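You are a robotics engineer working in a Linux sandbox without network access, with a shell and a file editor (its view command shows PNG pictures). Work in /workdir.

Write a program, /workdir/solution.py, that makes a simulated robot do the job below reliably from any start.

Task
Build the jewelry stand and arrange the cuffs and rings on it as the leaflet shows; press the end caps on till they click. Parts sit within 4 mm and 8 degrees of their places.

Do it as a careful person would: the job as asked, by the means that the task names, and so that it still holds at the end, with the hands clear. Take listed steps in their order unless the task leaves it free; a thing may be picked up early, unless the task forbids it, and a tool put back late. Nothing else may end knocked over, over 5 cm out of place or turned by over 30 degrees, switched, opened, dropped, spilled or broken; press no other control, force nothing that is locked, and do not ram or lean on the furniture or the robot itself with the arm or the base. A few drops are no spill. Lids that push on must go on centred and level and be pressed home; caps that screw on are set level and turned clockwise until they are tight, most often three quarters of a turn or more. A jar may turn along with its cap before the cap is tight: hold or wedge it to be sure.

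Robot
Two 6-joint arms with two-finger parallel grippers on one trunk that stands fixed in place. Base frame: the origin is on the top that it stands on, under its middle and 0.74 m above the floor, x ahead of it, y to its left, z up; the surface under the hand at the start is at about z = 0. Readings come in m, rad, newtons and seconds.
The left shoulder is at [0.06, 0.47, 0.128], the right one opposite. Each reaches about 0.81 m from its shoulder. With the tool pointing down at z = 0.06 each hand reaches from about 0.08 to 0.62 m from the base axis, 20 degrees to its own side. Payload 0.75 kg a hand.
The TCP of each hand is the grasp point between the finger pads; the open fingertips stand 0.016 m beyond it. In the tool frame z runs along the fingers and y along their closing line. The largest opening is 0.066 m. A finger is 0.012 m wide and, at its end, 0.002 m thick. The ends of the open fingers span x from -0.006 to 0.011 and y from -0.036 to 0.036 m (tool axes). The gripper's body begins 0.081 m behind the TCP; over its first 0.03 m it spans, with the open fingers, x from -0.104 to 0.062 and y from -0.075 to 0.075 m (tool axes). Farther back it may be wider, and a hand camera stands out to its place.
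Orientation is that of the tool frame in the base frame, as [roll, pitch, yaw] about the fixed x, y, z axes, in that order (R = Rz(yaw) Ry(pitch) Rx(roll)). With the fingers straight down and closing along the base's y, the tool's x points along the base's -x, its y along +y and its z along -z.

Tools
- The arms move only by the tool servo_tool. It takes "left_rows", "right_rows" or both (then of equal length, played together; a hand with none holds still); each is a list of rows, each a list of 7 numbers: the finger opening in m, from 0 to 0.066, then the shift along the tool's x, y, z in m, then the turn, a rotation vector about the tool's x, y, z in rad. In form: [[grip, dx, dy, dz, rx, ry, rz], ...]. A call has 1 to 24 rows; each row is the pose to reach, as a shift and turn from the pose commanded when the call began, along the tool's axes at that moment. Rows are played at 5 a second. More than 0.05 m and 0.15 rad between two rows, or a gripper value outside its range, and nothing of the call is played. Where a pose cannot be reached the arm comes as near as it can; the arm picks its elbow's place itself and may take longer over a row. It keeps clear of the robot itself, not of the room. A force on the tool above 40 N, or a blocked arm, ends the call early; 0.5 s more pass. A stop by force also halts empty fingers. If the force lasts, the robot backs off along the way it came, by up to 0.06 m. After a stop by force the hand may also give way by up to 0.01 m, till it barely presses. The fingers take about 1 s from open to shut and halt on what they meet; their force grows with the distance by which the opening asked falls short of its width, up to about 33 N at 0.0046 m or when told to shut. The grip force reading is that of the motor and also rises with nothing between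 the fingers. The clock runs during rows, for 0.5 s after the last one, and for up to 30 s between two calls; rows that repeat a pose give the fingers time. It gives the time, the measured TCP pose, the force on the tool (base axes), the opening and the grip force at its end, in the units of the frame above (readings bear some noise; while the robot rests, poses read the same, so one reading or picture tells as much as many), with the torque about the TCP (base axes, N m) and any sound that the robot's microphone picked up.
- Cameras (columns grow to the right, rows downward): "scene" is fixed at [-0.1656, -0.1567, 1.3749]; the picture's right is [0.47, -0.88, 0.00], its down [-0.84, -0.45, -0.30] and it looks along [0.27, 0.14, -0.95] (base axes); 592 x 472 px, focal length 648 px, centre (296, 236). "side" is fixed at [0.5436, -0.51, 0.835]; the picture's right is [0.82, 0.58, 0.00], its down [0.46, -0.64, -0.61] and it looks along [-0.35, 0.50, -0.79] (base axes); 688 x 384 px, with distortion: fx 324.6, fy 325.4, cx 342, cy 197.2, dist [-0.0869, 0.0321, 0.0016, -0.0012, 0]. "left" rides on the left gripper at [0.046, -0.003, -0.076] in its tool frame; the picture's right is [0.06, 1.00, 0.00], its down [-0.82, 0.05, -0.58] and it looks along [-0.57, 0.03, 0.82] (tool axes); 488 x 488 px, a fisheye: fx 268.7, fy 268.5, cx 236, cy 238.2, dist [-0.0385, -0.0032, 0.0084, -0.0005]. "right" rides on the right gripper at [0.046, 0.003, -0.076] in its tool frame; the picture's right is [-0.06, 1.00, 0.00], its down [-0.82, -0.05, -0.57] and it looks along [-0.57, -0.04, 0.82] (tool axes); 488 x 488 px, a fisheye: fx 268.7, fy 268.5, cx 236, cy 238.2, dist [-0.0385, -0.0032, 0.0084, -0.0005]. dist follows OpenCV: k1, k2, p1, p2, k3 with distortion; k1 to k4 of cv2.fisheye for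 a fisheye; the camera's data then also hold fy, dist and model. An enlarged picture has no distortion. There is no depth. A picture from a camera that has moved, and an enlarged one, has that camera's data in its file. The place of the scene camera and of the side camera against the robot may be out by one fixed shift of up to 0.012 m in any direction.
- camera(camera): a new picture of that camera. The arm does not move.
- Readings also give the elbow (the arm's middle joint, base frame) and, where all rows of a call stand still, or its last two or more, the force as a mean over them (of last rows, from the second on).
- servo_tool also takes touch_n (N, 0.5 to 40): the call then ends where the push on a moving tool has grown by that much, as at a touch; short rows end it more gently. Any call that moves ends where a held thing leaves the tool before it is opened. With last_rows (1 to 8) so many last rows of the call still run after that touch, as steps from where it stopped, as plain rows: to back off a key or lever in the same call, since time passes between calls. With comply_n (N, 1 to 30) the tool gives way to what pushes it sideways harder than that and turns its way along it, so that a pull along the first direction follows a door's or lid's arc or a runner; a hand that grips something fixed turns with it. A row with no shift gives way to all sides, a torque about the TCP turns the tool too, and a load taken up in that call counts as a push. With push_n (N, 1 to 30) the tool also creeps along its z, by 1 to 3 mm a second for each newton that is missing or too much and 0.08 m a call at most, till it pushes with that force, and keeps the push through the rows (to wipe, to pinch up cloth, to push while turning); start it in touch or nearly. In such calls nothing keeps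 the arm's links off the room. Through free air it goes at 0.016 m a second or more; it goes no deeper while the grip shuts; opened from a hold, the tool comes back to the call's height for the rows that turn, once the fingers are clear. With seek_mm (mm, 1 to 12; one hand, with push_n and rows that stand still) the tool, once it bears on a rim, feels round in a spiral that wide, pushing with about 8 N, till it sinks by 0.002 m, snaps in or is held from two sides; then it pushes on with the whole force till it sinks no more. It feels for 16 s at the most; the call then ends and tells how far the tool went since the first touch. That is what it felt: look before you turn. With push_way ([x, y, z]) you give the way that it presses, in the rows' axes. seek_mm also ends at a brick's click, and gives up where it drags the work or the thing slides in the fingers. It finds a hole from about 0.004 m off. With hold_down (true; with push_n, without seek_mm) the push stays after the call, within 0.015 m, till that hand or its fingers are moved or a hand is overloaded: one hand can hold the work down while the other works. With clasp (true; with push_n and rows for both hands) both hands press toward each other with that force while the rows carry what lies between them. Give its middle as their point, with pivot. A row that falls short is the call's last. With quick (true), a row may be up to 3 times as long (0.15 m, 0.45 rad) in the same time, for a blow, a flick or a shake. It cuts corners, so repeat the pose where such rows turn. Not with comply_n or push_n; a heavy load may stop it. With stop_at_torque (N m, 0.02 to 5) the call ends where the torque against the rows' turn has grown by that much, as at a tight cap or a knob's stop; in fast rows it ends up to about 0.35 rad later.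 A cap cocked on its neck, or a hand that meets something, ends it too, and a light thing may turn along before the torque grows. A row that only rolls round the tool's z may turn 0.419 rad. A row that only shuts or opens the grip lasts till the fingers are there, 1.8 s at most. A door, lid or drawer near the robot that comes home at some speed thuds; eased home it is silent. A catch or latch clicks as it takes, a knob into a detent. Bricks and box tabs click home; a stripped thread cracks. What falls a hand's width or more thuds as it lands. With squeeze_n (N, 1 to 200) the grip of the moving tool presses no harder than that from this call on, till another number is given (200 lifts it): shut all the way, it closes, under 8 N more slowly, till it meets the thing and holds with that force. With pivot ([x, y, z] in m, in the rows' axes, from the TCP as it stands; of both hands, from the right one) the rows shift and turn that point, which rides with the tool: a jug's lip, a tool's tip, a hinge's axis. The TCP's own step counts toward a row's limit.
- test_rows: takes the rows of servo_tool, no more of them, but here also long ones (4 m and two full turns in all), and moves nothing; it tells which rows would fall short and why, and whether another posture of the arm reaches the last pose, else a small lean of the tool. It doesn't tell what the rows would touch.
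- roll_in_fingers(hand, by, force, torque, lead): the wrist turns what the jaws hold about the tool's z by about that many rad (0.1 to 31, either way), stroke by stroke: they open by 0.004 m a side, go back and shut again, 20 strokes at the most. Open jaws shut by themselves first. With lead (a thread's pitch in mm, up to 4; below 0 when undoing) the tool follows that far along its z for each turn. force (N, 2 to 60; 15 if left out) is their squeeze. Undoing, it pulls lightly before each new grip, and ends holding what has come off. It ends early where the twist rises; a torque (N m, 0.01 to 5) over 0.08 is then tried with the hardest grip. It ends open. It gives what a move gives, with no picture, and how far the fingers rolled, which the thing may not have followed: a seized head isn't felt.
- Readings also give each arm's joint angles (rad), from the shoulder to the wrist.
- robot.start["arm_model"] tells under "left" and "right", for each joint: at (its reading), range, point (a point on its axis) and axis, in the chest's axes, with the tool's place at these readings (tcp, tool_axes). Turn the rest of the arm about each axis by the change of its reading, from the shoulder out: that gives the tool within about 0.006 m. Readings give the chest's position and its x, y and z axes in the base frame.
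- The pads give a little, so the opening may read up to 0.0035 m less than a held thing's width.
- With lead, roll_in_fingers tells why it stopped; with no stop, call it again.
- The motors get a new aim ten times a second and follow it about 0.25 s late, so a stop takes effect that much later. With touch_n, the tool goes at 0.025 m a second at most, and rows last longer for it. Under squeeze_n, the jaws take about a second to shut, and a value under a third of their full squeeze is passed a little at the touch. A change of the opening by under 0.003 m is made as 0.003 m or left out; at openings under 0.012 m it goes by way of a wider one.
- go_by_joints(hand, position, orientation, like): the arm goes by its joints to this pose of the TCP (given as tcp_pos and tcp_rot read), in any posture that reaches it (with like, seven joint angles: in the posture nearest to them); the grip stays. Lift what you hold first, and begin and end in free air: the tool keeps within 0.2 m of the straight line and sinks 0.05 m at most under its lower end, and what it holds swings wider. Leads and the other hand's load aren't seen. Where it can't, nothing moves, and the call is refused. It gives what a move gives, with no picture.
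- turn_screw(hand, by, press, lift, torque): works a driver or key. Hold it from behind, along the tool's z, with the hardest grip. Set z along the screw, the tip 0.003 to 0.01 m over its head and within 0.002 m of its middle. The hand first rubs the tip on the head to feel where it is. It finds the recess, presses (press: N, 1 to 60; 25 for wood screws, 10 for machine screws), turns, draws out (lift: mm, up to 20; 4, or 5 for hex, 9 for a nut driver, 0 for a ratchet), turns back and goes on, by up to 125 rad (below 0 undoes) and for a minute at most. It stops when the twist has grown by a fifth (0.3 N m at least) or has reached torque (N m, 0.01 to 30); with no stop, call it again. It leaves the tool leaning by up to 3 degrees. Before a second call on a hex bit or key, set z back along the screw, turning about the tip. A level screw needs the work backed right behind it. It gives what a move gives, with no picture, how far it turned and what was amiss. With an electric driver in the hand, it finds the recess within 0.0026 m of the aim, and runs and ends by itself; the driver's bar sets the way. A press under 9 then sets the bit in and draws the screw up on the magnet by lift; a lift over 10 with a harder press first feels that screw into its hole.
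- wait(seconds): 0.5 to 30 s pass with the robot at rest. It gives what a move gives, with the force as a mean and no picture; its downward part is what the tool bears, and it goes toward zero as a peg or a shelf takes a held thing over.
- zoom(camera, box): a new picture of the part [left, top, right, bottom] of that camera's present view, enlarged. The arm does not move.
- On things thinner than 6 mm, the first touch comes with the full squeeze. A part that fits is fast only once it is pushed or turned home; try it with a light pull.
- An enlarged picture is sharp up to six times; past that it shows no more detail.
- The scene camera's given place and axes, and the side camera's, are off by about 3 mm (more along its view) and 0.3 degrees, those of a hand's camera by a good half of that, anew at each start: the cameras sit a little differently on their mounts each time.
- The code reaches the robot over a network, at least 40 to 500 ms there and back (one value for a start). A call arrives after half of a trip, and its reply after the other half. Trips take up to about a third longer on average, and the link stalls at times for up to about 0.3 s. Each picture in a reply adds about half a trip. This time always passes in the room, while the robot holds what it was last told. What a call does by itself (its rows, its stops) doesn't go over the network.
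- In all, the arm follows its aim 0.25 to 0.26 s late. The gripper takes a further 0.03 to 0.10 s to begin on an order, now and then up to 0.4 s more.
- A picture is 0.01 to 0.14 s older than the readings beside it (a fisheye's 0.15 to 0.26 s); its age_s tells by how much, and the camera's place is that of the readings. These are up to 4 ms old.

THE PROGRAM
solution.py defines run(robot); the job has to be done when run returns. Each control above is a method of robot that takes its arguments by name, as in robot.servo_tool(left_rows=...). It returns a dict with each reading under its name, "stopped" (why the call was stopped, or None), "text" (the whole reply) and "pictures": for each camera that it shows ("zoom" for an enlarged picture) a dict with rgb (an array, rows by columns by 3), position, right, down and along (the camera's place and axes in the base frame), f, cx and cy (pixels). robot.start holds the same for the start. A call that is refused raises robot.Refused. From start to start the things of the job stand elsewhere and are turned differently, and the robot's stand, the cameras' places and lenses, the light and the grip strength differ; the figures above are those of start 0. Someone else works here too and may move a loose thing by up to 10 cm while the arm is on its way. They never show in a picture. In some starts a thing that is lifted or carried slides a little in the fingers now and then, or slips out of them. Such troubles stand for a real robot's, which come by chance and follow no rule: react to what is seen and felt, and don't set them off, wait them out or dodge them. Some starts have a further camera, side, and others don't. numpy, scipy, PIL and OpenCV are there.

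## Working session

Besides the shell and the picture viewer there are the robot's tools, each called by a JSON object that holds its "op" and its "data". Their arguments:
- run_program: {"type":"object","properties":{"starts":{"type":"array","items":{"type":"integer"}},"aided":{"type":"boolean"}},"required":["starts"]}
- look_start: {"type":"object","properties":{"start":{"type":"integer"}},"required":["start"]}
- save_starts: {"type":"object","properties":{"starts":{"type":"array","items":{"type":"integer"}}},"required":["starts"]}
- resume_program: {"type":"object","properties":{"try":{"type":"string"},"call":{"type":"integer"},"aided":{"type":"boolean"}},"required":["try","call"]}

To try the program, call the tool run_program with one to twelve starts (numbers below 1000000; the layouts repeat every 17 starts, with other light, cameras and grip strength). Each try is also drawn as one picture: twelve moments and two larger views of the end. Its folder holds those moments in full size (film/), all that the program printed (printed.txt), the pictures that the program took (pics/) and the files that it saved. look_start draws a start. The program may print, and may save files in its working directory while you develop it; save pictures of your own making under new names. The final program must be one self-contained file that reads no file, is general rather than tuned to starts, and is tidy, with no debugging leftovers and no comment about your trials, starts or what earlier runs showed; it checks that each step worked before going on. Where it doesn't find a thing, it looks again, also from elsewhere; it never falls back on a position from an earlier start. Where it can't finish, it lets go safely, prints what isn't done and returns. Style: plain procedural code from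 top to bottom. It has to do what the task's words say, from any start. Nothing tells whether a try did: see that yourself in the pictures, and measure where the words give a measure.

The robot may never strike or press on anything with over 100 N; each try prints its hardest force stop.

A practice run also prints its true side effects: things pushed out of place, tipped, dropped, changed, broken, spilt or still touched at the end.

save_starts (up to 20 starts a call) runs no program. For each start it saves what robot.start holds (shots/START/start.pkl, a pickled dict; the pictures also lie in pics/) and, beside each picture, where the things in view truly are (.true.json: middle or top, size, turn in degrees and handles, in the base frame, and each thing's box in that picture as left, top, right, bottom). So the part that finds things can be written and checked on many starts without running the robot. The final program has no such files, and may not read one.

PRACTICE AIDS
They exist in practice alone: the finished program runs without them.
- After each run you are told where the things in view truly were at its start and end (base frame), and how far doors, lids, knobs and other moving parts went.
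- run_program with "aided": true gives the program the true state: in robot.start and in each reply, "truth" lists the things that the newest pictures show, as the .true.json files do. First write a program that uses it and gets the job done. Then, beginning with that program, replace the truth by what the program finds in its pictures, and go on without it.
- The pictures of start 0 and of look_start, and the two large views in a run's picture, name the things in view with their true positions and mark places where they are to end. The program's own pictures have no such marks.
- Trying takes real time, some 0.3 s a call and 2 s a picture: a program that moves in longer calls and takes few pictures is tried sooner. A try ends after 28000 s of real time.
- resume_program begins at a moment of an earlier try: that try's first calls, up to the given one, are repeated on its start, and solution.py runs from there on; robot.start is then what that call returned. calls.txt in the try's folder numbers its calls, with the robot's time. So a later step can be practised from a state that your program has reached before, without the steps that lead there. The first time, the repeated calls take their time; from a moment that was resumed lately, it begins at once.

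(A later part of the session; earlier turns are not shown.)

```bash
cd /workdir && ls && wc -l src/*.py && cat src/a_geometry.py src/b_world.py
```

```text
__pycache__
ba.pkl
ba.py
build.sh
cal0.py
cal1.py
cm.py
col.py
cropcap.py
dev.py
e3.py
ed.py
ev.py
f1.py
f2.py
fg.py
fl.py
fl2.py
found.pkl
g1.py
g2.py
geo0.py
hop.py
i1.py
i2.py
i3.py
i4.py
i5.py
kin0.py
lag.py
lf.py
lg.sh
lk.py
mc.py
mont.py
ob.py
ob2.py
pics
pv.py
r1.py
r2.py
r3.py
r4.py
r5.py
rect.py
res.sh
runs
sh.pkl
sh.py
shots
solution.py
src
src_015
src_022
st.py
start0
t5.py
t6.py
tb.sh
tp.py
tq.py
tr.py
ts.py
v
wb.py
   201 src/a_geometry.py
   156 src/b_world.py
   371 src/c_vision.py
   205 src/d_arm.py
    46 src/e1.py
    26 src/e2.py
   214 src/e_plan.py
   215 src/f_look.py
   515 src/g_job.py
    33 src/k.py
    33 src/x1.py
    21 src/x2.py
   202 src/z_debug.py
  2238 total
"""Builds the jewelry stand of the leaflet and arranges the cuffs and rings on it.

Poses are 4 x 4 matrices in the plate's frame: the origin lies on the table under the middle of the
base plate, x points to the leaflet, y to the left and z up. Lengths are in metres.
"""
import cv2
import numpy as np
from numpy.linalg import inv, norm
from scipy.spatial.distance import cdist
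from scipy.spatial.transform import Rotation

MM = 0.001
DEG = np.pi / 180
X, Y, Z = np.eye(3)
DOWN = np.diag([-1.0, 1.0, -1.0])
RANDOM = np.random.default_rng(0)


# ------------------------------------------------------------------------------------------ poses

def rot(axis, angle):
    """Turn about the x, y or z axis (0, 1, 2); takes arrays of angles too."""
    angle = np.asarray(angle, float)
    R = np.zeros(angle.shape + (3, 3))
    i, j = (axis + 1) % 3, (axis + 2) % 3
    R[..., axis, axis] = 1
    R[..., i, i] = R[..., j, j] = np.cos(angle)
    R[..., j, i] = np.sin(angle)
    R[..., i, j] = -np.sin(angle)
    return R


def pose(place=(0, 0, 0), R=np.eye(3)):
    place, R = np.asarray(place, float), np.asarray(R, float)
    T = np.zeros(np.broadcast_shapes(place.shape[:-1], R.shape[:-2]) + (4, 4))
    T[..., :3, :3], T[..., :3, 3], T[..., 3, 3] = R, place, 1
    return T


def at(x, y, z, yaw=0):
    """Pose from millimetres and degrees."""
    return pose(np.array([x, y, z]) * MM, rot(2, yaw * DEG))


def apply(T, points):
    return points @ np.swapaxes(T[..., :3, :3], -1, -2) + (T[..., None, :3, 3] if T.ndim > 2 else T[:3, 3])


def moved(T, step):
    """T shifted by step[:3] and turned about its own origin by the rotation vector step[3:]."""
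    step = np.asarray(step, float)
    return pose(T[..., :3, 3] + step[..., :3], Rotation.from_rotvec(step[..., 3:]).as_matrix() @ T[..., :3, :3])


def step_to(T, goal):
    """The step that moved() needs to get from T to goal."""
    return np.r_[goal[:3, 3] - T[:3, 3], Rotation.from_matrix(goal[:3, :3] @ T[:3, :3].T).as_rotvec()]


def raised(T, height):
    return pose(np.multiply.outer(height, Z)) @ T


def rolled(T, angle):
    """T turned about the y direction, along which the bar lies."""
    return moved(T, np.r_[0, 0, 0, angle * Y])


def unit(v):
    return v / (norm(v, axis=-1, keepdims=True) + 1e-15)


def dot(a, b):
    return (a * b).sum(-1)


def spread(shift, turn):
    """Covariance of a pose from standard deviations in millimetres and degrees (one or three each)."""
    return np.diag(np.r_[np.ones(3) * shift * MM, np.ones(3) * turn * DEG] ** 2)


def carried(covariance, offset):
    """The covariance of a rigid body's pose, taken at a point that lies at an offset."""
    lever = np.eye(6)
    lever[:3, 3:] = np.cross(offset, np.eye(3))
    return lever @ covariance @ lever.T


# ----------------------------------------------------------------------------------------- shapes

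def loft(rings, closed=False, pitch=2.5):
    """Solid through a series of vertex rings (mm), with points along its edges and on its faces."""
    V = np.array(list(rings) + ([rings[0]] if closed else []), float) * MM
    quads = np.stack([V[:-1], np.roll(V[:-1], -1, 1), np.roll(V[1:], -1, 1), V[1:]], 2).reshape(-1, 4, 3)
    if not closed:
        quads = np.concatenate([quads, V[:1, ::-1], V[-1:]])
    area = np.cross(quads[:, 2] - quads[:, 0], quads[:, 3] - quads[:, 1])
    quads, area = quads[norm(area, axis=1) > 1e-10], area[norm(area, axis=1) > 1e-10]
    if dot(area, quads[:, 0]).sum() < 0:
        quads, area = quads[:, ::-1], -area
    normals = unit(area)
    owners = {}
    for face, corners in enumerate(np.rint(quads * 1e7).astype(int).tolist()):
        for k in range(4):
            owners[tuple(corners[k - 1]), tuple(corners[k])] = face, k
    edges = []
    for (a, b), (face, k) in owners.items():
        if a < b and (b, a) in owners and normals[face] @ normals[owners[b, a][0]] < 0.9999:
            start, run = quads[face, k - 1], quads[face, k] - quads[face, k - 1]
            count = max(1, round(norm(run) / (pitch * MM)))
            edges += [(start + run * (i + 0.5) / count, run / count, normals[face], normals[owners[b, a][0]])
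                      for i in range(count)]
    points, along, left, right = np.swapaxes(edges, 0, 1)
    sides = np.cross(normals[:, None], np.roll(quads, -1, 1) - quads)
    planes = np.concatenate([normals[:, None], sides], 1)
    faces = RANDOM.choice(len(quads), 160, p=norm(area, axis=1) / norm(area, axis=1).sum())
    skin = (RANDOM.dirichlet(np.ones(4), 160)[..., None] * quads[faces]).sum(1)
    return dict(points=points, along=along, left=left, right=right, sharp=dot(left, right) < 0.85,
                planes=planes, offsets=dot(planes, quads[:, [0, 0, 1, 2, 3]]),
                skin=skin, skin_normals=normals[faces], radius=norm(V, axis=2).max())


def lathe(profile, axis=2, start=0, end=360, steps=36):
    """Solid of revolution from (radius, height) pairs in mm."""
    order = [0, 1, 2] if axis == 2 else [2, 0, 1]
    angles = np.linspace(start, end, steps + 1) * DEG
    rings = [[np.array([r * np.cos(a), r * np.sin(a), h])[order] for r, h in profile] for a in angles]
    return loft(rings[:-1], True) if end - start == 360 else loft(rings)


def stack(levels):
    """Solid from rectangles (half length x, half length y, height) in mm."""
    return loft([[(x, y, z), (-x, y, z), (-x, -y, z), (x, -y, z)] for x, y, z in levels])


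def fork(levels):
    """U-shaped solid from (half thickness, outer y, outer z, inner y, inner z) down one prong, in mm."""
    return loft([[(t, s * y, z), (-t, s * y, z), (-t, s * v, w), (t, s * v, w)]
                 for s, prong in ((1, levels), (-1, levels[::-1])) for t, y, z, v, w in prong])


def hidden(shape, T, points, eye):
    """Which points the shape at pose T hides from the eye."""
    rays, origin = (points - eye) @ T[:3, :3], (eye - T[:3, 3]) @ T[:3, :3]
    near = np.flatnonzero(origin @ origin - (unit(rays) @ origin) ** 2 < shape["radius"] ** 2)
    result = np.zeros(len(points), bool)
    if not len(near):
        return result
    heights = shape["planes"] @ origin - shape["offsets"]
    facing = heights[:, 0] > 0
    rates = shape["planes"][facing] @ rays[near].T
    reach = heights[facing, :1] / np.maximum(-rates[:, 0], 1e-12)
    inside = (heights[facing, 1:, None] + reach[:, None] * rates[:, 1:] >= 0).all(1)
    result[near] = (inside & (reach < 1 - 0.5 * MM / norm(rays[near], axis=1))).any(0)
    return result


def unhidden(points, eye, blockers):
    seen = np.ones(len(points), bool)
    for shape, T in blockers:
        seen &= ~hidden(shape, T, points, eye)
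    return seen


def outline(shape, T, eye, blockers=()):
    """The bits of edge that the eye sees: middles, spans and, on the silhouette, the way outward."""
    pick, outward = np.arange(len(shape["points"])), 0 * shape["points"]
    if "planes" in shape:
        rays = (eye - T[:3, 3]) @ T[:3, :3] - shape["points"]
        left, right = dot(rays, shape["left"]) > 0, dot(rays, shape["right"]) > 0
        pick, outward = pick[(left != right) | left & shape["sharp"]], shape["left"] + shape["right"]
        outward[left == right] = 0
        blockers = [(shape, T), *blockers]
    pick = pick[unhidden(apply(T, shape["points"][pick]), eye, blockers)]
    return apply(T, shape["points"][pick]), shape["along"][pick] @ T[:3, :3].T, outward[pick] @ T[:3, :3].T


def lines(paths, pitch):
    """Edges that lie on no modelled solid, from paths of corners in mm."""
    edges = []
    for path in paths:
        for a, b in zip(np.array(path[:-1], float), np.array(path[1:], float)):
            count = max(1, round(norm(b - a) / pitch))
            edges += [(a + (b - a) * (i + 0.5) / count, (b - a) / count) for i in range(count)]
    points, along = np.swapaxes(edges, 0, 1) * MM
    return dict(points=points, along=along)


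def lattice(xs, ys, zs):
    """Points in mm on a grid; each axis is given as (first, last, count)."""
    return np.stack(np.meshgrid(*(np.linspace(*span) for span in (xs, ys, zs))), -1).reshape(-1, 3) * MM


def rectangle(x, y, length, width, z):
    return [(x + i * length / 2, y + j * width / 2, z) for i, j in ((1, 1), (-1, 1), (-1, -1), (1, -1), (1, 1))]


def circle(x, y, diameter, z, steps):
    return [(x + diameter / 2 * np.cos(a), y + diameter / 2 * np.sin(a), z)
            for a in np.linspace(0, 2 * np.pi, steps + 1)]



# -------------------------------------------------------------------------------------- the world

def solid(x, y, z, size, R=np.eye(3)):
    """An obstacle in mm: a box of three half sizes, or a cylinder of radius and half length."""
    return pose(np.array([x, y, z]) * MM, R), np.array(size) * MM


def ground_block(x, y, length, width, top):
    return solid(x, y, top / 2, (length / 2, width / 2, top / 2))


PLATE_TOP, SOCKET_FLOOR, POCKET_FLOOR, STAND_X = 29, 16, 14, 35
BLOCKS = [(0, 0, 150, 230, PLATE_TOP), (75, 227.5, 60, 125, 27), (75, -207.5, 40, 100, 27)]
GROUND = [ground_block(72.5, 0, 521, 776, 9)] + [ground_block(*block) for block in BLOCKS]
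GROUND += [ground_block(x, y, 8, 12, 13) for x in (-30.5, 1.2) for y in (185.2, 305.3)]
LEAFLET = pose(np.array([129, 0, 9]) * MM, rot(1, 29 * DEG)) @ at(10, 0, 170)
SOCKETS, CONE_HOLES, RECESS = [(STAND_X, -86), (STAND_X, 86)], [(-42, -25), (-42, -80)], (-36, 60)
UPRIGHT_STORE, CONE_STORE = [(75, 190), (75, 265)], [(75, -180), (75, -235)]
FIXTURE = lines(
    [rectangle(*block) for block in BLOCKS] + [rectangle(72.5, 0, 509, 764, 9)]
    + [rectangle(x, y, 37.6, 17.6, PLATE_TOP) for x, y in SOCKETS]
    + [rectangle(x, y, 37.6, 17.6, 27) for x, y in UPRIGHT_STORE]
    + [circle(x, y, 16.2, PLATE_TOP, 16) for x, y in CONE_HOLES] + [circle(*RECESS, 52.6, PLATE_TOP, 36)], 5)
SCREENS = [(stack([(length / 2 - 1, width / 2 - 1, 9), (length / 2 - 1, width / 2 - 1, top - 0.2)]), at(x, y, 0))
           for x, y, length, width, top in BLOCKS] + [(stack([(12, 215, -170), (12, 215, 175)]), LEAFLET)]

WALLS = [solid(465, 0, 300, (100, 900, 600)), solid(0, 742, 300, (900, 100, 600))]

ON_SIDE, ON_FACE, OVER = rot(0, np.pi / 2), rot(1, np.pi / 2), rot(0, np.pi)
HALF_TURN = np.array([np.eye(3), rot(2, np.pi)])
ROUND = rot(2, np.arange(24) * 15 * DEG)
CUFF_RADII, CUFF_WIDTH, CUFF_ARC = (28, 25.5), 15.6, 133

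# Each kind of part: its shape, its hull as obstacles, the turns that leave it the same, the ways it can
# lie (the usual one first, each with the range and step of its heading in degrees), the pockets that it
# may stand in, the axes along which a view tells its ends apart, and its holds (closing axis, width,
# height on the part, how far the tips may reach past).
KINDS = dict(
    upright=dict(shape=fork([(7.9, 17.9, 54.9, 7.2, 54.9), (7.9, 17.9, 52.7, 5, 52.7),
                             (7.9, 17.9, -53.7, 5, 22.9), (7.9, 16.7, -54.9, 5, 22.9)]),
                 hull=[solid(0, 0, 0, (8, 18, 55))], same=HALF_TURN,
                 lies=[(np.eye(3), 180, 10), (ON_FACE, 360, 6), (ON_SIDE, 360, 6), (OVER, 180, 10)],
                 pockets=[at(x, y, POCKET_FLOOR + 55, 90) for x, y in UPRIGHT_STORE], telling=[0, 2],
                 holds=[("y", 36, 30, (8, 2)), ("y", 36, 10, (8, 2)), ("x", 16, 10, (8, 2))]),
    bar=dict(shape=lathe([(0, -92.7), (3.9, -92.7), (3.9, -76), (16, -76), (16, 76), (3.9, 76), (3.9, 92.7),
                          (0, 92.7)], axis=0),
             hull=[solid(0, 0, 0, (16, 76), ON_FACE), solid(0, 0, 0, (4, 93), ON_FACE)],
             same=np.array([R @ S for R in rot(0, np.arange(24) * 15 * DEG) for S in HALF_TURN]),
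             lies=[(np.eye(3), 180, 4)], holds=[("y", 32, 0, (11, 6))]),
    cap=dict(shape=stack([(0, 0, 7), (10.7, 20.7, 7), (10.7, 20.7, -7), (8.4, 18.4, -7), (8.4, 18.4, 2), (0, 0, 2)]),
             hull=[solid(0, 0, 0, (11, 21, 7))], same=HALF_TURN,
             lies=[(np.eye(3), 180, 10), (OVER, 180, 10), (ON_FACE, 360, 12), (ON_SIDE, 360, 15)],
             telling=[2], holds=[("x", 22, 0, (4.5, 3, 1)), ("y", 42, 0, (4.5, 3, 1))]),
    cuff=dict(shape=lathe([(CUFF_RADII[k], side * CUFF_WIDTH / 2) for k, side in ((0, -1), (0, 1), (1, 1), (1, -1))],
                          axis=0, start=90 - CUFF_ARC, end=90 + CUFF_ARC, steps=38),
              hull=[solid(0, 0, 0, (28, 8), ON_FACE)], same=HALF_TURN,
              lies=[(np.eye(3), 180, 7.5), (ON_FACE, 360, 15), (OVER, 180, 7.5)], holds=[("y", 56, 0, (8, 3))]),
    cone=dict(shape=lathe([(0, -33), (6.5, -33), (7.5, -32), (7.5, 11), (1.9, 33), (0, 33)], steps=24),
              hull=[solid(0, 0, 0, (7.5, 33))], same=ROUND, lies=[(ON_FACE, 360, 10), (np.eye(3), 1, 1)],
              pockets=[at(x, y, POCKET_FLOOR + 33) for x, y in CONE_STORE], telling=[0, 1, 2],
              holds=[("y", 15, 0, (8, 2))]),
    ring=dict(shape=lathe([(10.9, -4.5), (10.9, 4.5), (9.1, 4.5), (9.1, -4.5)]),
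              hull=[solid(0, 0, 0, (11, 4.5))], same=np.r_[ROUND, ROUND @ OVER],
              lies=[(np.eye(3), 1, 1), (ON_FACE, 180, 15)], holds=[("y", 22, 0, (2.7, 1.2, -0.3))]),
    dish=dict(shape=lathe([(0, -13), (25, -13), (25, 12.3), (22, 12.3), (22, -9.5), (0, -9.5)]),
              hull=[solid(0, 0, 0, (25, 13))], same=ROUND,
              lies=[(np.eye(3), 1, 1), (OVER, 1, 1), (ON_FACE, 360, 15)], telling=[2],
              holds=[("y", 50, 4, (5, 2, 0))]))

# Each colour: a path in the plane of (red against green, yellow against blue), its width, and the
# range of its brightness against that of the mat.
COLOURS = dict(
    walnut=([(0.21, 0.14), (0.27, 0.25), (0.48, 0.66)], 0.07, (0.0, 1.6)),
    velvet=([(0.28, 0.0), (0.8, 0.0)], 0.08, (0.3, 1.6)),
    gold=([(0.0, 0.3), (0.14, 0.62), (0.24, 0.8), (0.4, 1.35)], 0.08, (0.0, 9)),
    teal=([(-0.35, -0.17), (-1.4, -0.7)], 0.12, (0.0, 9)),
    green=([(-0.3, -0.1), (-0.29, 0.15), (-0.85, 0.2)], 0.12, (0.0, 9)),
    red=([(0.5, 0.15), (0.9, 0.45), (1.4, 0.65)], 0.13, (0.0, 9)),
    pink=([(0.14, 0.02), (0.6, 0.13)], 0.06, (0.8, 9)),
    black=([(-0.02, -0.12), (0.13, 0.16)], 0.06, (0.0, 0.65)),
    silver=([(-0.04, -0.1), (0.15, 0.22)], 0.06, (0.85, 9)))

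# The parts, the most striking ones first.
PARTS = ["velvet bar", "pink dish", "teal cuff", "green ring", "red ring", "walnut upright", "walnut upright",
         "walnut cone", "walnut cone", "gold cuff", "gold cap", "gold cap", "gold ring", "black cuff",
         "silver cuff", "silver ring"]

# The leaflet's steps in their order: the part, its place, how far above that (mm) it first meets
# something, and the earlier steps whose parts it goes onto.
STEPS = ([("walnut upright", at(x, y, SOCKET_FLOOR + 55, 90), 13, []) for x, y in SOCKETS]
         + [("velvet bar", at(STAND_X, 0, 98, 90), 44, [0, 1])]
         + [("gold cap", at(x, y, 124, 90), 9, [k]) for k, (x, y) in enumerate(SOCKETS)]
         + [(colour + " cuff", at(STAND_X, y, 88.5, 90), 45, [2])
            for colour, y in (("gold", 54), ("silver", 18), ("black", -18), ("teal", -54))]
         + [("walnut cone", at(x, y, SOCKET_FLOOR + 33), 13, []) for x, y in CONE_HOLES]
         + [(colour + " ring", at(*CONE_HOLES[k], PLATE_TOP + z), 57.5 - z, [9 + k])
            for colour, k, z in (("gold", 0, 4.5), ("silver", 1, 4.5), ("red", 0, 13.5), ("green", 1, 13.5))]
         + [("pink dish", at(*RECESS, SOCKET_FLOOR + 13), 13, [])])


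def distance(obstacle, points):
    """Signed distance of points from an obstacle."""
    T, size = obstacle
    d = np.abs((points - T[:3, 3]) @ T[:3, :3])
    if len(size) == 2:
        d = np.stack([np.hypot(d[..., 0], d[..., 1]), d[..., 2]], -1)
    d = d - size
    return norm(np.maximum(d, 0), axis=-1) + np.minimum(d.max(-1), 0)


def hull(part, T=None):
    return [((part["pose"] if T is None else T) @ place, size) for place, size in part["hull"]]


def blockers_of(parts, but=None):
    return SCREENS + [(part["shape"], part["pose"]) for part in parts if part is not but and part["pose"] is not None]


def ground_height(points, inset=MM):
    height = np.zeros(points.shape[:-1])
    for T, size in GROUND:
        height[(np.abs(points[..., :2] - T[:2, 3]) < size[:2] - inset).all(-1)] = 2 * size[2]
    return height


def set_down(shape, T, height):
    """T shifted up or down so that the lowest point of the shape is at this height."""
    return raised(T, height - apply(T, shape["points"])[:, 2].min())


def settled(shape, T, inset):
    """T tilted and lowered as the shape would come to rest on the steps of the ground."""
    points = shape["points"][::1 + len(shape["points"]) // 800]
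    tilts = np.array([(0, 0, 0, a, b, 0) for a in (0, -1, 1, -2, 2) for b in (0, -1, 1, -2, 2)], float)
    for size in (8, 8, 4, 2, 1, 0.5):
        trials = moved(T, tilts * size * DEG)
        places = apply(trials, points)
        lifts = (ground_height(places, inset) - places[..., 2]).max(1)
        T = raised(trials[lifts.argmin()], lifts.min())
    return T


def is_borne(shape, T):
    """Whether the ground bears a shape on all sides of its middle, and doesn't run through it."""
    points = apply(T, shape["points"])
    feet = points[points[:, 2] < ground_height(points, -3 * MM) + 2.5 * MM] - T[:3, 3]
    return (len(feet) and (feet @ ROUND[:, :, 0].T).max(0).min() > -4 * MM
            and (points[:, 2] - ground_height(points, 3 * MM)).min() > -3 * MM)


def nearest_alike(part, T, wanted):
    """Of the poses in which the part looks as it does at T, the one that is turned least from wanted."""
    turns = T[:3, :3] @ part["same"]
    return pose(T[:3, 3], turns[dot(turns, wanted[:3, :3]).sum(1).argmax()])
```

```bash
cd /workdir && cat src/c_vision.py
```

```text
# ----------------------------------------------------------------------------------------- vision

LYING = spread((1, 1, 0.4), (0.7, 0.7, 2.5))
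LEVEL = spread((1, 1, 0.1), (0.2, 0.2, 2.5))
SEATED = spread((0.8, 0.8, 0.3), (0.6, 0.6, 2))
LOOSE = spread((3, 3, 2), 4)
ROLLS = np.arange(-55, 56) * DEG


def make_view(picture, T):
    """A picture prepared for measuring, taken by a camera at pose T."""
    rgb = picture["rgb"].astype(np.float32)
    view = dict(T=T, doubt=spread(0.2, 0.02), f=np.array([picture["f"], picture.get("fy", picture["f"])]), rgb=rgb,
                centre=np.array([picture["cx"], picture["cy"]]) - 0.5,
                fisheye=picture["dist"] if picture.get("model") == "fisheye" else None,
                tone=cv2.GaussianBlur(np.sqrt(rgb + 10), (0, 0), 0.7), free=np.zeros(rgb.shape[:2], np.uint8))
    view["free"][2:-2, 2:-2] = 1
    if view["fisheye"] is not None:
        rows, columns = np.indices(rgb.shape[:2])
        view["free"] &= np.hypot(columns - view["centre"][0], rows - view["centre"][1]) < 0.94 * picture["f"]
    view["level"] = mat_brightness(view)
    return view


def camera_pose(picture):
    axes = np.column_stack([picture["right"], picture["down"], picture["along"]])
    return pose(picture["position"], Rotation.from_matrix(axes).as_matrix())


def project(view, points):
    d = (points - view["T"][:3, 3]) @ view["T"][:3, :3]
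    if view["fisheye"] is None:
        return d[..., :2] / np.maximum(d[..., 2:], MM) * view["f"] + view["centre"]
    r = norm(d[..., :2], axis=-1, keepdims=True) + 1e-12
    angle = np.minimum(np.arctan2(r, d[..., 2:]), 1.5)
    angle = angle * np.polyval([*view["fisheye"][::-1], 1], angle ** 2)
    return d[..., :2] * angle / r * view["f"] + view["centre"]


def pixel_size(view, point):
    """Metres that a pixel spans at this point."""
    ray = point - view["T"][:3, 3]
    return (norm(ray) if view["fisheye"] is not None else ray @ view["T"][:3, 2]) / view["f"][0]


def sample(image, pixels, mode=cv2.INTER_LINEAR):
    grid = pixels.astype(np.float32).reshape(len(pixels), -1, 2)
    return cv2.remap(image, grid, None, mode).reshape(pixels.shape[:-1] + image.shape[2:])


def in_view(view, points):
    return sample(view["free"], project(view, points), cv2.INTER_NEAREST) > 0 if len(points) else np.zeros(0, bool)


def cover(view, image, points, rim=1):
    """Clears the pixels that the convex hull of some points takes up."""
    corners = cv2.convexHull(np.clip(project(view, points), -9000, 9000).astype(np.int32))
    cv2.fillConvexPoly(image, corners, 0)
    cv2.polylines(image, [corners], True, 0, rim)


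def edge_frames(view, points, along):
    """For bits of edge: their pixels, tangents and lengths, and how a shift moves each across itself."""
    pixels = project(view, points)
    slopes = np.stack([(project(view, points + 1e-5 * axis) - pixels) / 1e-5 for axis in np.eye(3)], 1)
    spans = (slopes * along[..., None]).sum(1)
    return pixels, unit(spans), norm(spans, axis=1), dot(slopes, (unit(spans)[:, ::-1] * [-1, 1])[:, None])


def contrast_across(view, pixels, tangents, reach):
    scan = pixels[:, None] + np.arange(-reach - 1, reach + 2)[:, None] * (tangents[:, ::-1] * [-1, 1])[:, None]
    tone = sum(sample(view["tone"], scan + shift * tangents[:, None]) for shift in (-1.5, 0, 1.5)) / 3
    free = sample(view["free"], scan, cv2.INTER_NEAREST)
    return norm(tone[:, 2:] - tone[:, :-2], axis=2) * free[:, 2:] * free[:, :-2]


def nearest_edges(contrast, expected, width):
    """For each profile, the offset of the best edge near the expected one, and its weight (0 to 1)."""
    before, here, after = contrast[:, :-2], contrast[:, 1:-1], contrast[:, 2:]
    peak = (here > before) & (here >= after) & (before > 0) & (after > 0)
    offsets = np.arange(here.shape[1]) - here.shape[1] // 2
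    offsets = offsets + peak * 0.5 * (before - after) / np.minimum(before - 2 * here + after, -1e-9)
    weights = peak * here ** 2 / (here ** 2 + 0.6) * np.exp(-0.5 * ((offsets - expected[:, None]) / width) ** 2)
    best = np.arange(len(here)), weights.argmax(1)
    return offsets[best], weights[best]


def fit(view, shape, guess, covariance, blockers=()):
    """Moves a shape from the guess till its edges lie on those of the picture.

    Gives the pose, its covariance, the share of its visible edges that were found (support), that share
    in the direction where it is least (weakest), and the length of the visible edges.
    """
    T, stiffness, reach = guess, inv(covariance), None
    while reach != 4:
        points, along, _ = outline(shape, T, view["T"][:3, 3], blockers)
        seen = in_view(view, points)
        if seen.sum() < 8:
            return dict(pose=guess, covariance=covariance, support=0.0, weakest=0.0, length=0.0)
        pixels, tangents, spans, slopes = edge_frames(view, points[seen], along[seen])
        J = np.c_[slopes, np.cross(points[seen] - T[:3, 3], slopes)]
        spans = spans / np.maximum(np.maximum(1 - cdist(pixels, pixels) / 4, 0) @ np.minimum(spans, 4) / 4, 1)
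        shares = np.minimum(spans, 6) / np.minimum(spans, 6).sum()
        reach = max(4, int(reach / 2.5)) if reach else int(np.clip(3 * np.sqrt(dot(J @ covariance, J) @ shares), 5, 60))
        contrast = contrast_across(view, pixels, tangents, reach)
        back, step = step_to(T, guess), np.zeros(6)
        if reach > 5:
            reward = cv2.GaussianBlur(contrast ** 2 / (contrast ** 2 + 1.5), (0, 1), reach / 14)
            cloud = inv(stiffness + J.T @ (J * shares[:, None]) * 9 / reach ** 2)
            for _ in range(7):
                trials = np.r_[[step], RANDOM.multivariate_normal(step, cloud, 500, method="cholesky")]
                offsets = np.clip(np.rint(trials @ J.T).astype(int) + reach, 0, 2 * reach)
                scores = 60 * reward[np.arange(len(J)), offsets] @ shares
                best = trials[np.argsort(dot((trials - back) @ stiffness, trials - back) / 2 - scores)[:20]]
                step, cloud = best[0], 0.3 * cloud + 0.9 * np.cov(best.T)
        trust = shares * min(300, spans.sum() / 2)
        for width in (2.0, 1.5, 1.0, 1.0):
            offsets, weights = nearest_edges(contrast, J @ step, width)
            information = stiffness + J.T @ (J * (trust * weights)[:, None])
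            step = np.linalg.solve(information, stiffness @ back + J.T @ (trust * weights * offsets))
        T = moved(T, step)
    sectors = shares * (tangents @ rot(2, np.arange(8) * np.pi / 8)[:, :2, 0].T).T ** 6
    return dict(pose=T, covariance=inv(information), support=weights @ shares,
                weakest=((sectors @ weights + 0.02 * weights @ shares) / (sectors.sum(1) + 0.02)).min(),
                length=spans.sum() * pixel_size(view, T[:3, 3]))


def onto_level(view, pixels, height):
    """Where the rays of pixels meet a level plane."""
    d = (np.asarray(pixels, float) - view["centre"]) / view["f"]
    if view["fisheye"] is not None:
        r = angle = norm(d, axis=-1, keepdims=True) + 1e-9
        for _ in range(4):
            angle = r / np.polyval([*view["fisheye"][::-1], 1], angle ** 2)
        d = d * np.tan(np.minimum(angle, 1.5)) / r
    rays = np.concatenate([d, np.ones_like(d[..., :1])], -1) @ view["T"][:3, :3].T
    return view["T"][:3, 3] + rays * (height - view["T"][2, 3]) / np.minimum(rays[..., 2:], -1e-6)


def mat_brightness(view):
    """How bright the mat is, or would be, in this picture."""
    rows, columns = np.nonzero(view["free"][::12, ::12])
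    places = onto_level(view, np.c_[columns, rows] * 12, 5 * MM)
    height = ground_height(places)
    ratios = view["rgb"][rows * 12, columns * 12].mean(1) / np.where(height > 0, 1, 2.3)
    near = (height < 10 * MM) & (places[:, 0] < 0.12) & (places[:, 0] > -0.4) & (np.abs(places[:, 1]) < 0.5)
    return np.median(ratios[near]) if near.sum() > 20 else 75.0


def likeness(rgb, colour, level):
    """How well each pixel matches a colour (0 to 1); level is the brightness of the mat."""
    path, width, (low, high) = COLOURS[colour]
    log = np.log(rgb + 12)
    hue = np.stack([log[..., 0] - log[..., 1], (log[..., 0] + log[..., 1]) / 2 - log[..., 2]], -1)
    squares = []
    for a, b in zip(np.float32(path[:-1]), np.float32(path[1:])):
        share = np.clip((hue - a) @ (b - a) / ((b - a) @ (b - a)), 0, 1)
        squares.append(((hue - a - share[..., None] * (b - a)) ** 2).sum(-1))
    bright = rgb.mean(-1) / level + 0.01
    off = np.log(np.clip(bright, low, high) / bright) / 0.2
    match = np.exp(-0.5 * (np.min(squares, 0) / width ** 2 + off ** 2))
    return np.maximum(match, 0.6 * (rgb[..., 1] > 240)) if colour in ("gold", "silver") else match


def edge_maps(tone):
    """For eight directions of the normal: how surely an edge runs there (0 to 1)."""
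    gx, gy = cv2.Sobel(tone, -1, 1, 0) / 4, cv2.Sobel(tone, -1, 0, 1) / 4
    xx, xy, yy = dot(gx, gx), dot(gx, gy), dot(gy, gy)
    maps = []
    for angle in np.arange(8) * np.pi / 8:
        excess = np.maximum((xx - yy) * np.cos(2 * angle) + 2 * xy * np.sin(2 * angle), 0)
        maps.append(cv2.GaussianBlur(excess ** 2 / ((excess + 1.5) * (xx + yy + 0.01)), (0, 0), 1.0))
    return np.array(maps, np.float32)


def edge_bins(view, points, along):
    spans = project(view, points + along / 2) - project(view, points - along / 2)
    return np.rint(np.arctan2(spans[:, 0], -spans[:, 1]) * 8 / np.pi).astype(int) % 8, norm(spans, axis=1)


def skin_and_margin(view, shape, T, points, outward, blockers=()):
    """Pixels on the shape, and pixels just outside its silhouette."""
    eye, rim = view["T"][:3, 3], norm(outward, axis=1) > 0
    skin = apply(T, shape["skin"])
    skin = skin[(dot(shape["skin_normals"] @ T[:3, :3].T, unit(eye - skin)) > 0.2) & unhidden(skin, eye, blockers)]
    rays = unit(points[rim] - eye)
    away = unit(outward[rim] - rays * dot(rays, outward[rim])[:, None])
    return project(view, skin), project(view, points[rim] + 2.5 * MM * away)


def sweep(view, part, centre, span):
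    """Tries every way that the part can lie within span of a place; gives the best ways and poses."""
    shape, eye = part["shape"], view["T"][:3, 3]
    cell = max(0.7 * MM, shape["radius"] / 40)
    scale = max(1.0, cell / pixel_size(view, centre))
    slide = int(span / pixel_size(view, centre) / scale) + 1
    half = slide + int(1.5 * shape["radius"] / pixel_size(view, centre) / scale) + 6
    middle = project(view, centre)
    size = int(round(2 * half * scale))
    grid = middle + (np.indices((size, size)).transpose(2, 1, 0) + 0.5 - size / 2)
    rgb, free = [cv2.resize(sample(view[key], grid).astype(np.float32), (2 * half, 2 * half),
                            interpolation=cv2.INTER_AREA) for key in ("rgb", "free")]
    free = cv2.erode(free, np.ones((5, 5))) > 0.99
    maps = np.r_[edge_maps(np.sqrt(rgb + 10)), [likeness(rgb, part["colour"], view["level"])]] * free
    windows = np.lib.stride_tricks.sliding_window_view(maps.astype(np.float32), (2 * slide, 2 * slide), (1, 2))

    def gather(layers, pixels):
        index = np.clip(np.rint((pixels - middle) / scale).astype(int) + half - slide, 0, 2 * (half - slide))
        return windows[layers, index[:, 1], index[:, 0]].mean(0) if len(index) else 0

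    found = []
    for way, (R, turn, pitch) in enumerate(part["lies"]):
        for heading in np.arange(0, turn, pitch) * DEG:
            T = set_down(shape, pose(centre, rot(2, heading) @ R), ground_height(centre))
            T[:3, 3] = onto_level(view, middle, T[2, 3])
            points, along, outward = outline(shape, T, eye)
            bins, spans = edge_bins(view, points, along)
            weights = np.cumsum(spans * np.where(norm(outward, axis=1) > 0, 1, 0.5))
            pick = np.searchsorted(weights, (np.arange(70) + 0.5) / 70 * weights[-1])
            skin, margin = skin_and_margin(view, shape, T, points[pick], outward[pick])
            score = gather(bins[pick], project(view, points[pick]))
            score = score + 0.4 * gather(8, skin[:30]) - 0.25 * gather(8, margin[::2])
            row, column = np.unravel_index(score.argmax(), score.shape)
            T[:3, 3] = onto_level(view, middle + (np.array([column, row]) + 0.5 - slide) * scale, T[2, 3])
            found.append((score.max(), way, T))
    found.sort(key=lambda entry: -entry[0])
    ways = [entry[1] for entry in found]
    return [(way, T) for rank, (score, way, T) in enumerate(found)
            if (rank < 2 or way not in ways[:rank]) and score > 0.75 * found[0][0]]


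def refit(view, part, guess, slack, blockers):
    """A fit with its merit (how sure it is, 0 to 1) and its gain (how much of the picture it explains)."""
    shape = part["shape"]
    result = fit(view, shape, guess, slack + carried(view["doubt"], guess[:3, 3]), blockers)
    points, _, outward = outline(shape, result["pose"], view["T"][:3, 3], blockers)
    matches = []
    for pixels in skin_and_margin(view, shape, result["pose"], points, outward, blockers):
        pixels = pixels[sample(view["free"], pixels, cv2.INTER_NEAREST) > 0] if len(pixels) else pixels
        matches.append(likeness(sample(view["rgb"], pixels), part["colour"], view["level"]).mean()
                       if len(pixels) else 0.0)
    colour = 0.3 + 0.7 * matches[0] - 0.2 * matches[1]
    support = (result["support"] + result["weakest"]) / 2
    shown = in_view(view, points).sum() / max(len(points), 1)
    return dict(result, merit=support * colour * shown * result["length"] / (result["length"] + shape["radius"]),
                gain=(support - 0.3) * np.sqrt(result["length"]) * colour)


def fits_lying(view, part, T, blockers):
    """Fits of a part that lies near T: one for each way in which it may rest on the steps of the ground."""
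    shape, guesses, results = part["shape"], [], []
    heights = np.unique(ground_height(apply(T, shape["points"] * 1.2)))

    def resting(T, guess, inset):
        for _ in range(2):
            guess[:3, 3] = onto_level(view, project(view, T[:3, 3]), guess[2, 3])
            guess = settled(shape, guess, inset * MM) if inset else guess
        return guess

    for height, inset in [(height, inset) for inset in (0, 1, -2)[:2 * len(heights) - 1] for height in heights]:
        guess = resting(T, set_down(shape, T, height), inset)
        if all(np.abs(guess - other)[2] @ [1, 1, 1, 30] > 0.06 for other in guesses):
            result = refit(view, part, guess, spread((2, 2, 0.4), (0.6, 0.6, 6)), blockers)
            if inset:
                result = refit(view, part, resting(result["pose"], result["pose"].copy(), inset), LYING, blockers)
            if inset or len(heights) == 1 or is_borne(shape, result["pose"]):
                guesses.append(guess)
                results.append(result)
    return results


def roll_evidence(view, T, blockers):
    """For each of ROLLS: how well the view agrees that the rim of a hanging cuff ends where it then would."""
    eye, angles, evidence = view["T"][:3, 3], np.arange(71, 200, 2) * DEG, 0 * ROLLS
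    axis = T[:3, 0] * np.sign(T[1, 0])
    slant = unit(eye - T[:3, 3]) @ axis
    for side in (1, -1) if abs(slant) > 0.25 else ():
        spokes = np.outer(np.sin(angles), side * np.cross(axis, Z)) + np.outer(np.cos(angles), Z)
        for radius in CUFF_RADII:
            points = T[:3, 3] + (np.sign(slant) * CUFF_WIDTH / 2 * axis + radius * spokes) * MM
            pixels, tangents, spans, _ = edge_frames(view, points, np.gradient(points, axis=0))
            weights = nearest_edges(contrast_across(view, pixels, tangents, 6), 0 * angles, 2)[1]
            gains = (weights - 0.35) * spans * in_view(view, points) * unhidden(points, eye, blockers)
            evidence += np.interp(CUFF_ARC * DEG + side * ROLLS, angles - DEG, np.cumsum(gains))
    return evidence * pixel_size(view, T[:3, 3]) / MM


def unexplained_edges(view, known):
    """Edge strength all over the picture, without the fixture and the parts that are known."""
    tone = view["tone"]
    strength = dot(*[cv2.Sobel(tone, -1, 1, 0) / 4] * 2) + dot(*[cv2.Sobel(tone, -1, 0, 1) / 4] * 2)
    strength = strength / (strength + 3) * cv2.erode(view["free"], np.ones((5, 5)))
    pixels = np.indices(strength[::4, ::4].shape).transpose(1, 2, 0)[..., ::-1] * 4
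    places = onto_level(view, pixels, 15 * MM)
    rims = np.min([np.abs(distance((T, size * [1, 1, 9]), places)) for T, size in GROUND], 0) < 9 * MM
    weight = np.where(rims | (ground_height(places) > 20 * MM), 0.4, 1.0)
    strength *= cv2.resize(weight, strength.shape[::-1], interpolation=cv2.INTER_NEAREST)
    for part in known:
        cover(view, strength, apply(part["pose"], part["shape"]["points"] * 1.05), 5)
    return strength


def is_taken(part, T, others):
    """Whether another part lies at T."""
    points = apply(T, part["shape"]["points"][::5])
    return any((distance(obstacle, points) < 0.5 * MM).mean() > 0.2 for other in others for obstacle in hull(other))


def odds(part, T):
    """How readily a pose is believed: less where a find came to nothing, or where only a fall would leave it."""
    letdowns = sum(norm(T[:3, 3] - place) < 10 * MM for place in part["ruled out"])
    upside_down = T[2, 2] < -0.7 and part["kind"] not in ("bar", "ring")
    return 0.7 ** (letdowns + (upside_down and not part["fallen"]))


def search(view, parts, least):
    """Looks all over a picture for the parts whose pose isn't known, and notes those of enough merit."""
    known = [part for part in parts if part["pose"] is not None]
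    edges = unexplained_edges(view, known)
    small = cv2.resize(view["rgb"], None, fx=0.5, fy=0.5, interpolation=cv2.INTER_AREA)
    for part in [part for part in parts if part["pose"] is None]:
        radius, blockers = part["shape"]["radius"], blockers_of(known)
        results = [refit(view, part, T, SEATED, blockers) for T in part["pockets"] if not is_taken(part, T, known)]
        results = [dict(result, gain=2 * result["gain"]) for result in results]
        match = likeness(small, part["colour"], view["level"])
        evidence = match * cv2.resize(cv2.dilate(edges, np.ones((3, 3))), match.shape[::-1])
        size = radius / pixel_size(view, onto_level(view, np.array(edges.shape[::-1]) / 2, 0)) / 2
        evidence = cv2.GaussianBlur(evidence, (0, 0), 0.6 * size)
        strongest = evidence.max()
        for _ in range(14):
            row, column = np.unravel_index(evidence.argmax(), evidence.shape)
            if evidence[row, column] <= strongest * (0.7 if any(r["merit"] > 0.45 for r in results) else 0.12):
                break
            cv2.circle(evidence, (int(column), int(row)), int(1.3 * size) + 1, 0, -1)
            centre = onto_level(view, [2 * column + 0.5, 2 * row + 0.5], 9 * MM + min(radius / 2, 20 * MM))
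            for way, T in sweep(view, part, centre, 0.8 * radius + 3 * MM):
                for result in fits_lying(view, part, T, blockers):
                    belief = odds(part, result["pose"]) * (0.75 if ground_height(result["pose"][:3, 3]) > 20 * MM else 1)
                    if not is_taken(part, result["pose"], known):
                        results.append(dict(result, merit=result["merit"] * belief,
                                            gain=result["gain"] * belief * (0.85 if way else 1)))
        enough = max([least] + [0.7 * result["merit"] for result in results])
        results = [result for result in results if result["merit"] > enough]
        if results:
            best = max(results, key=lambda result: result["gain"])
            part.update(pose=best["pose"], merit=best["merit"])
            known.append(part)
            cover(view, edges, apply(part["pose"], part["shape"]["points"] * 1.05), 5)


def stitch(whole, zooms, T):
    """One large view from enlarged pictures of the same fixed camera."""
    scale = np.median([zoom["f"] for zoom in zooms]) / whole["f"]
    base = cv2.resize(whole["rgb"].astype(np.float32), None, fx=scale, fy=scale, interpolation=cv2.INTER_LINEAR)
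    total, weight = base * 1e-3, np.full(base.shape[:2], 1e-3, np.float32)
    for zoom in zooms:
        k = scale * whole["f"] / zoom["f"]
        shift = [scale * whole[c] - 0.5 - k * (zoom[c] - 0.5) for c in ("cx", "cy")]
        rows, columns = np.indices(zoom["rgb"].shape[:2])
        inset = np.minimum(np.minimum(rows, rows[::-1]), np.minimum(columns, columns[:, ::-1]))
        layers = np.dstack([zoom["rgb"], np.minimum(inset, 20)]).astype(np.float32)
        layers = cv2.warpAffine(layers, np.c_[k * np.eye(2), shift], base.shape[1::-1], flags=cv2.INTER_LINEAR)
        inner = layers[..., 3] > 10
        total += layers[..., :3] * layers[..., 3:] * (base[inner].mean(0) / layers[inner][:, :3].mean(0))
        weight += layers[..., 3]
    x, y, width, height = cv2.boundingRect((weight > 0.5).astype(np.uint8))
    box = np.s_[y:y + height, x:x + width]
    return make_view(dict(rgb=np.minimum(total / weight[..., None], 255)[box], f=scale * whole["f"],
                          cx=scale * whole["cx"] - x, cy=scale * whole["cy"] - y), T)
```

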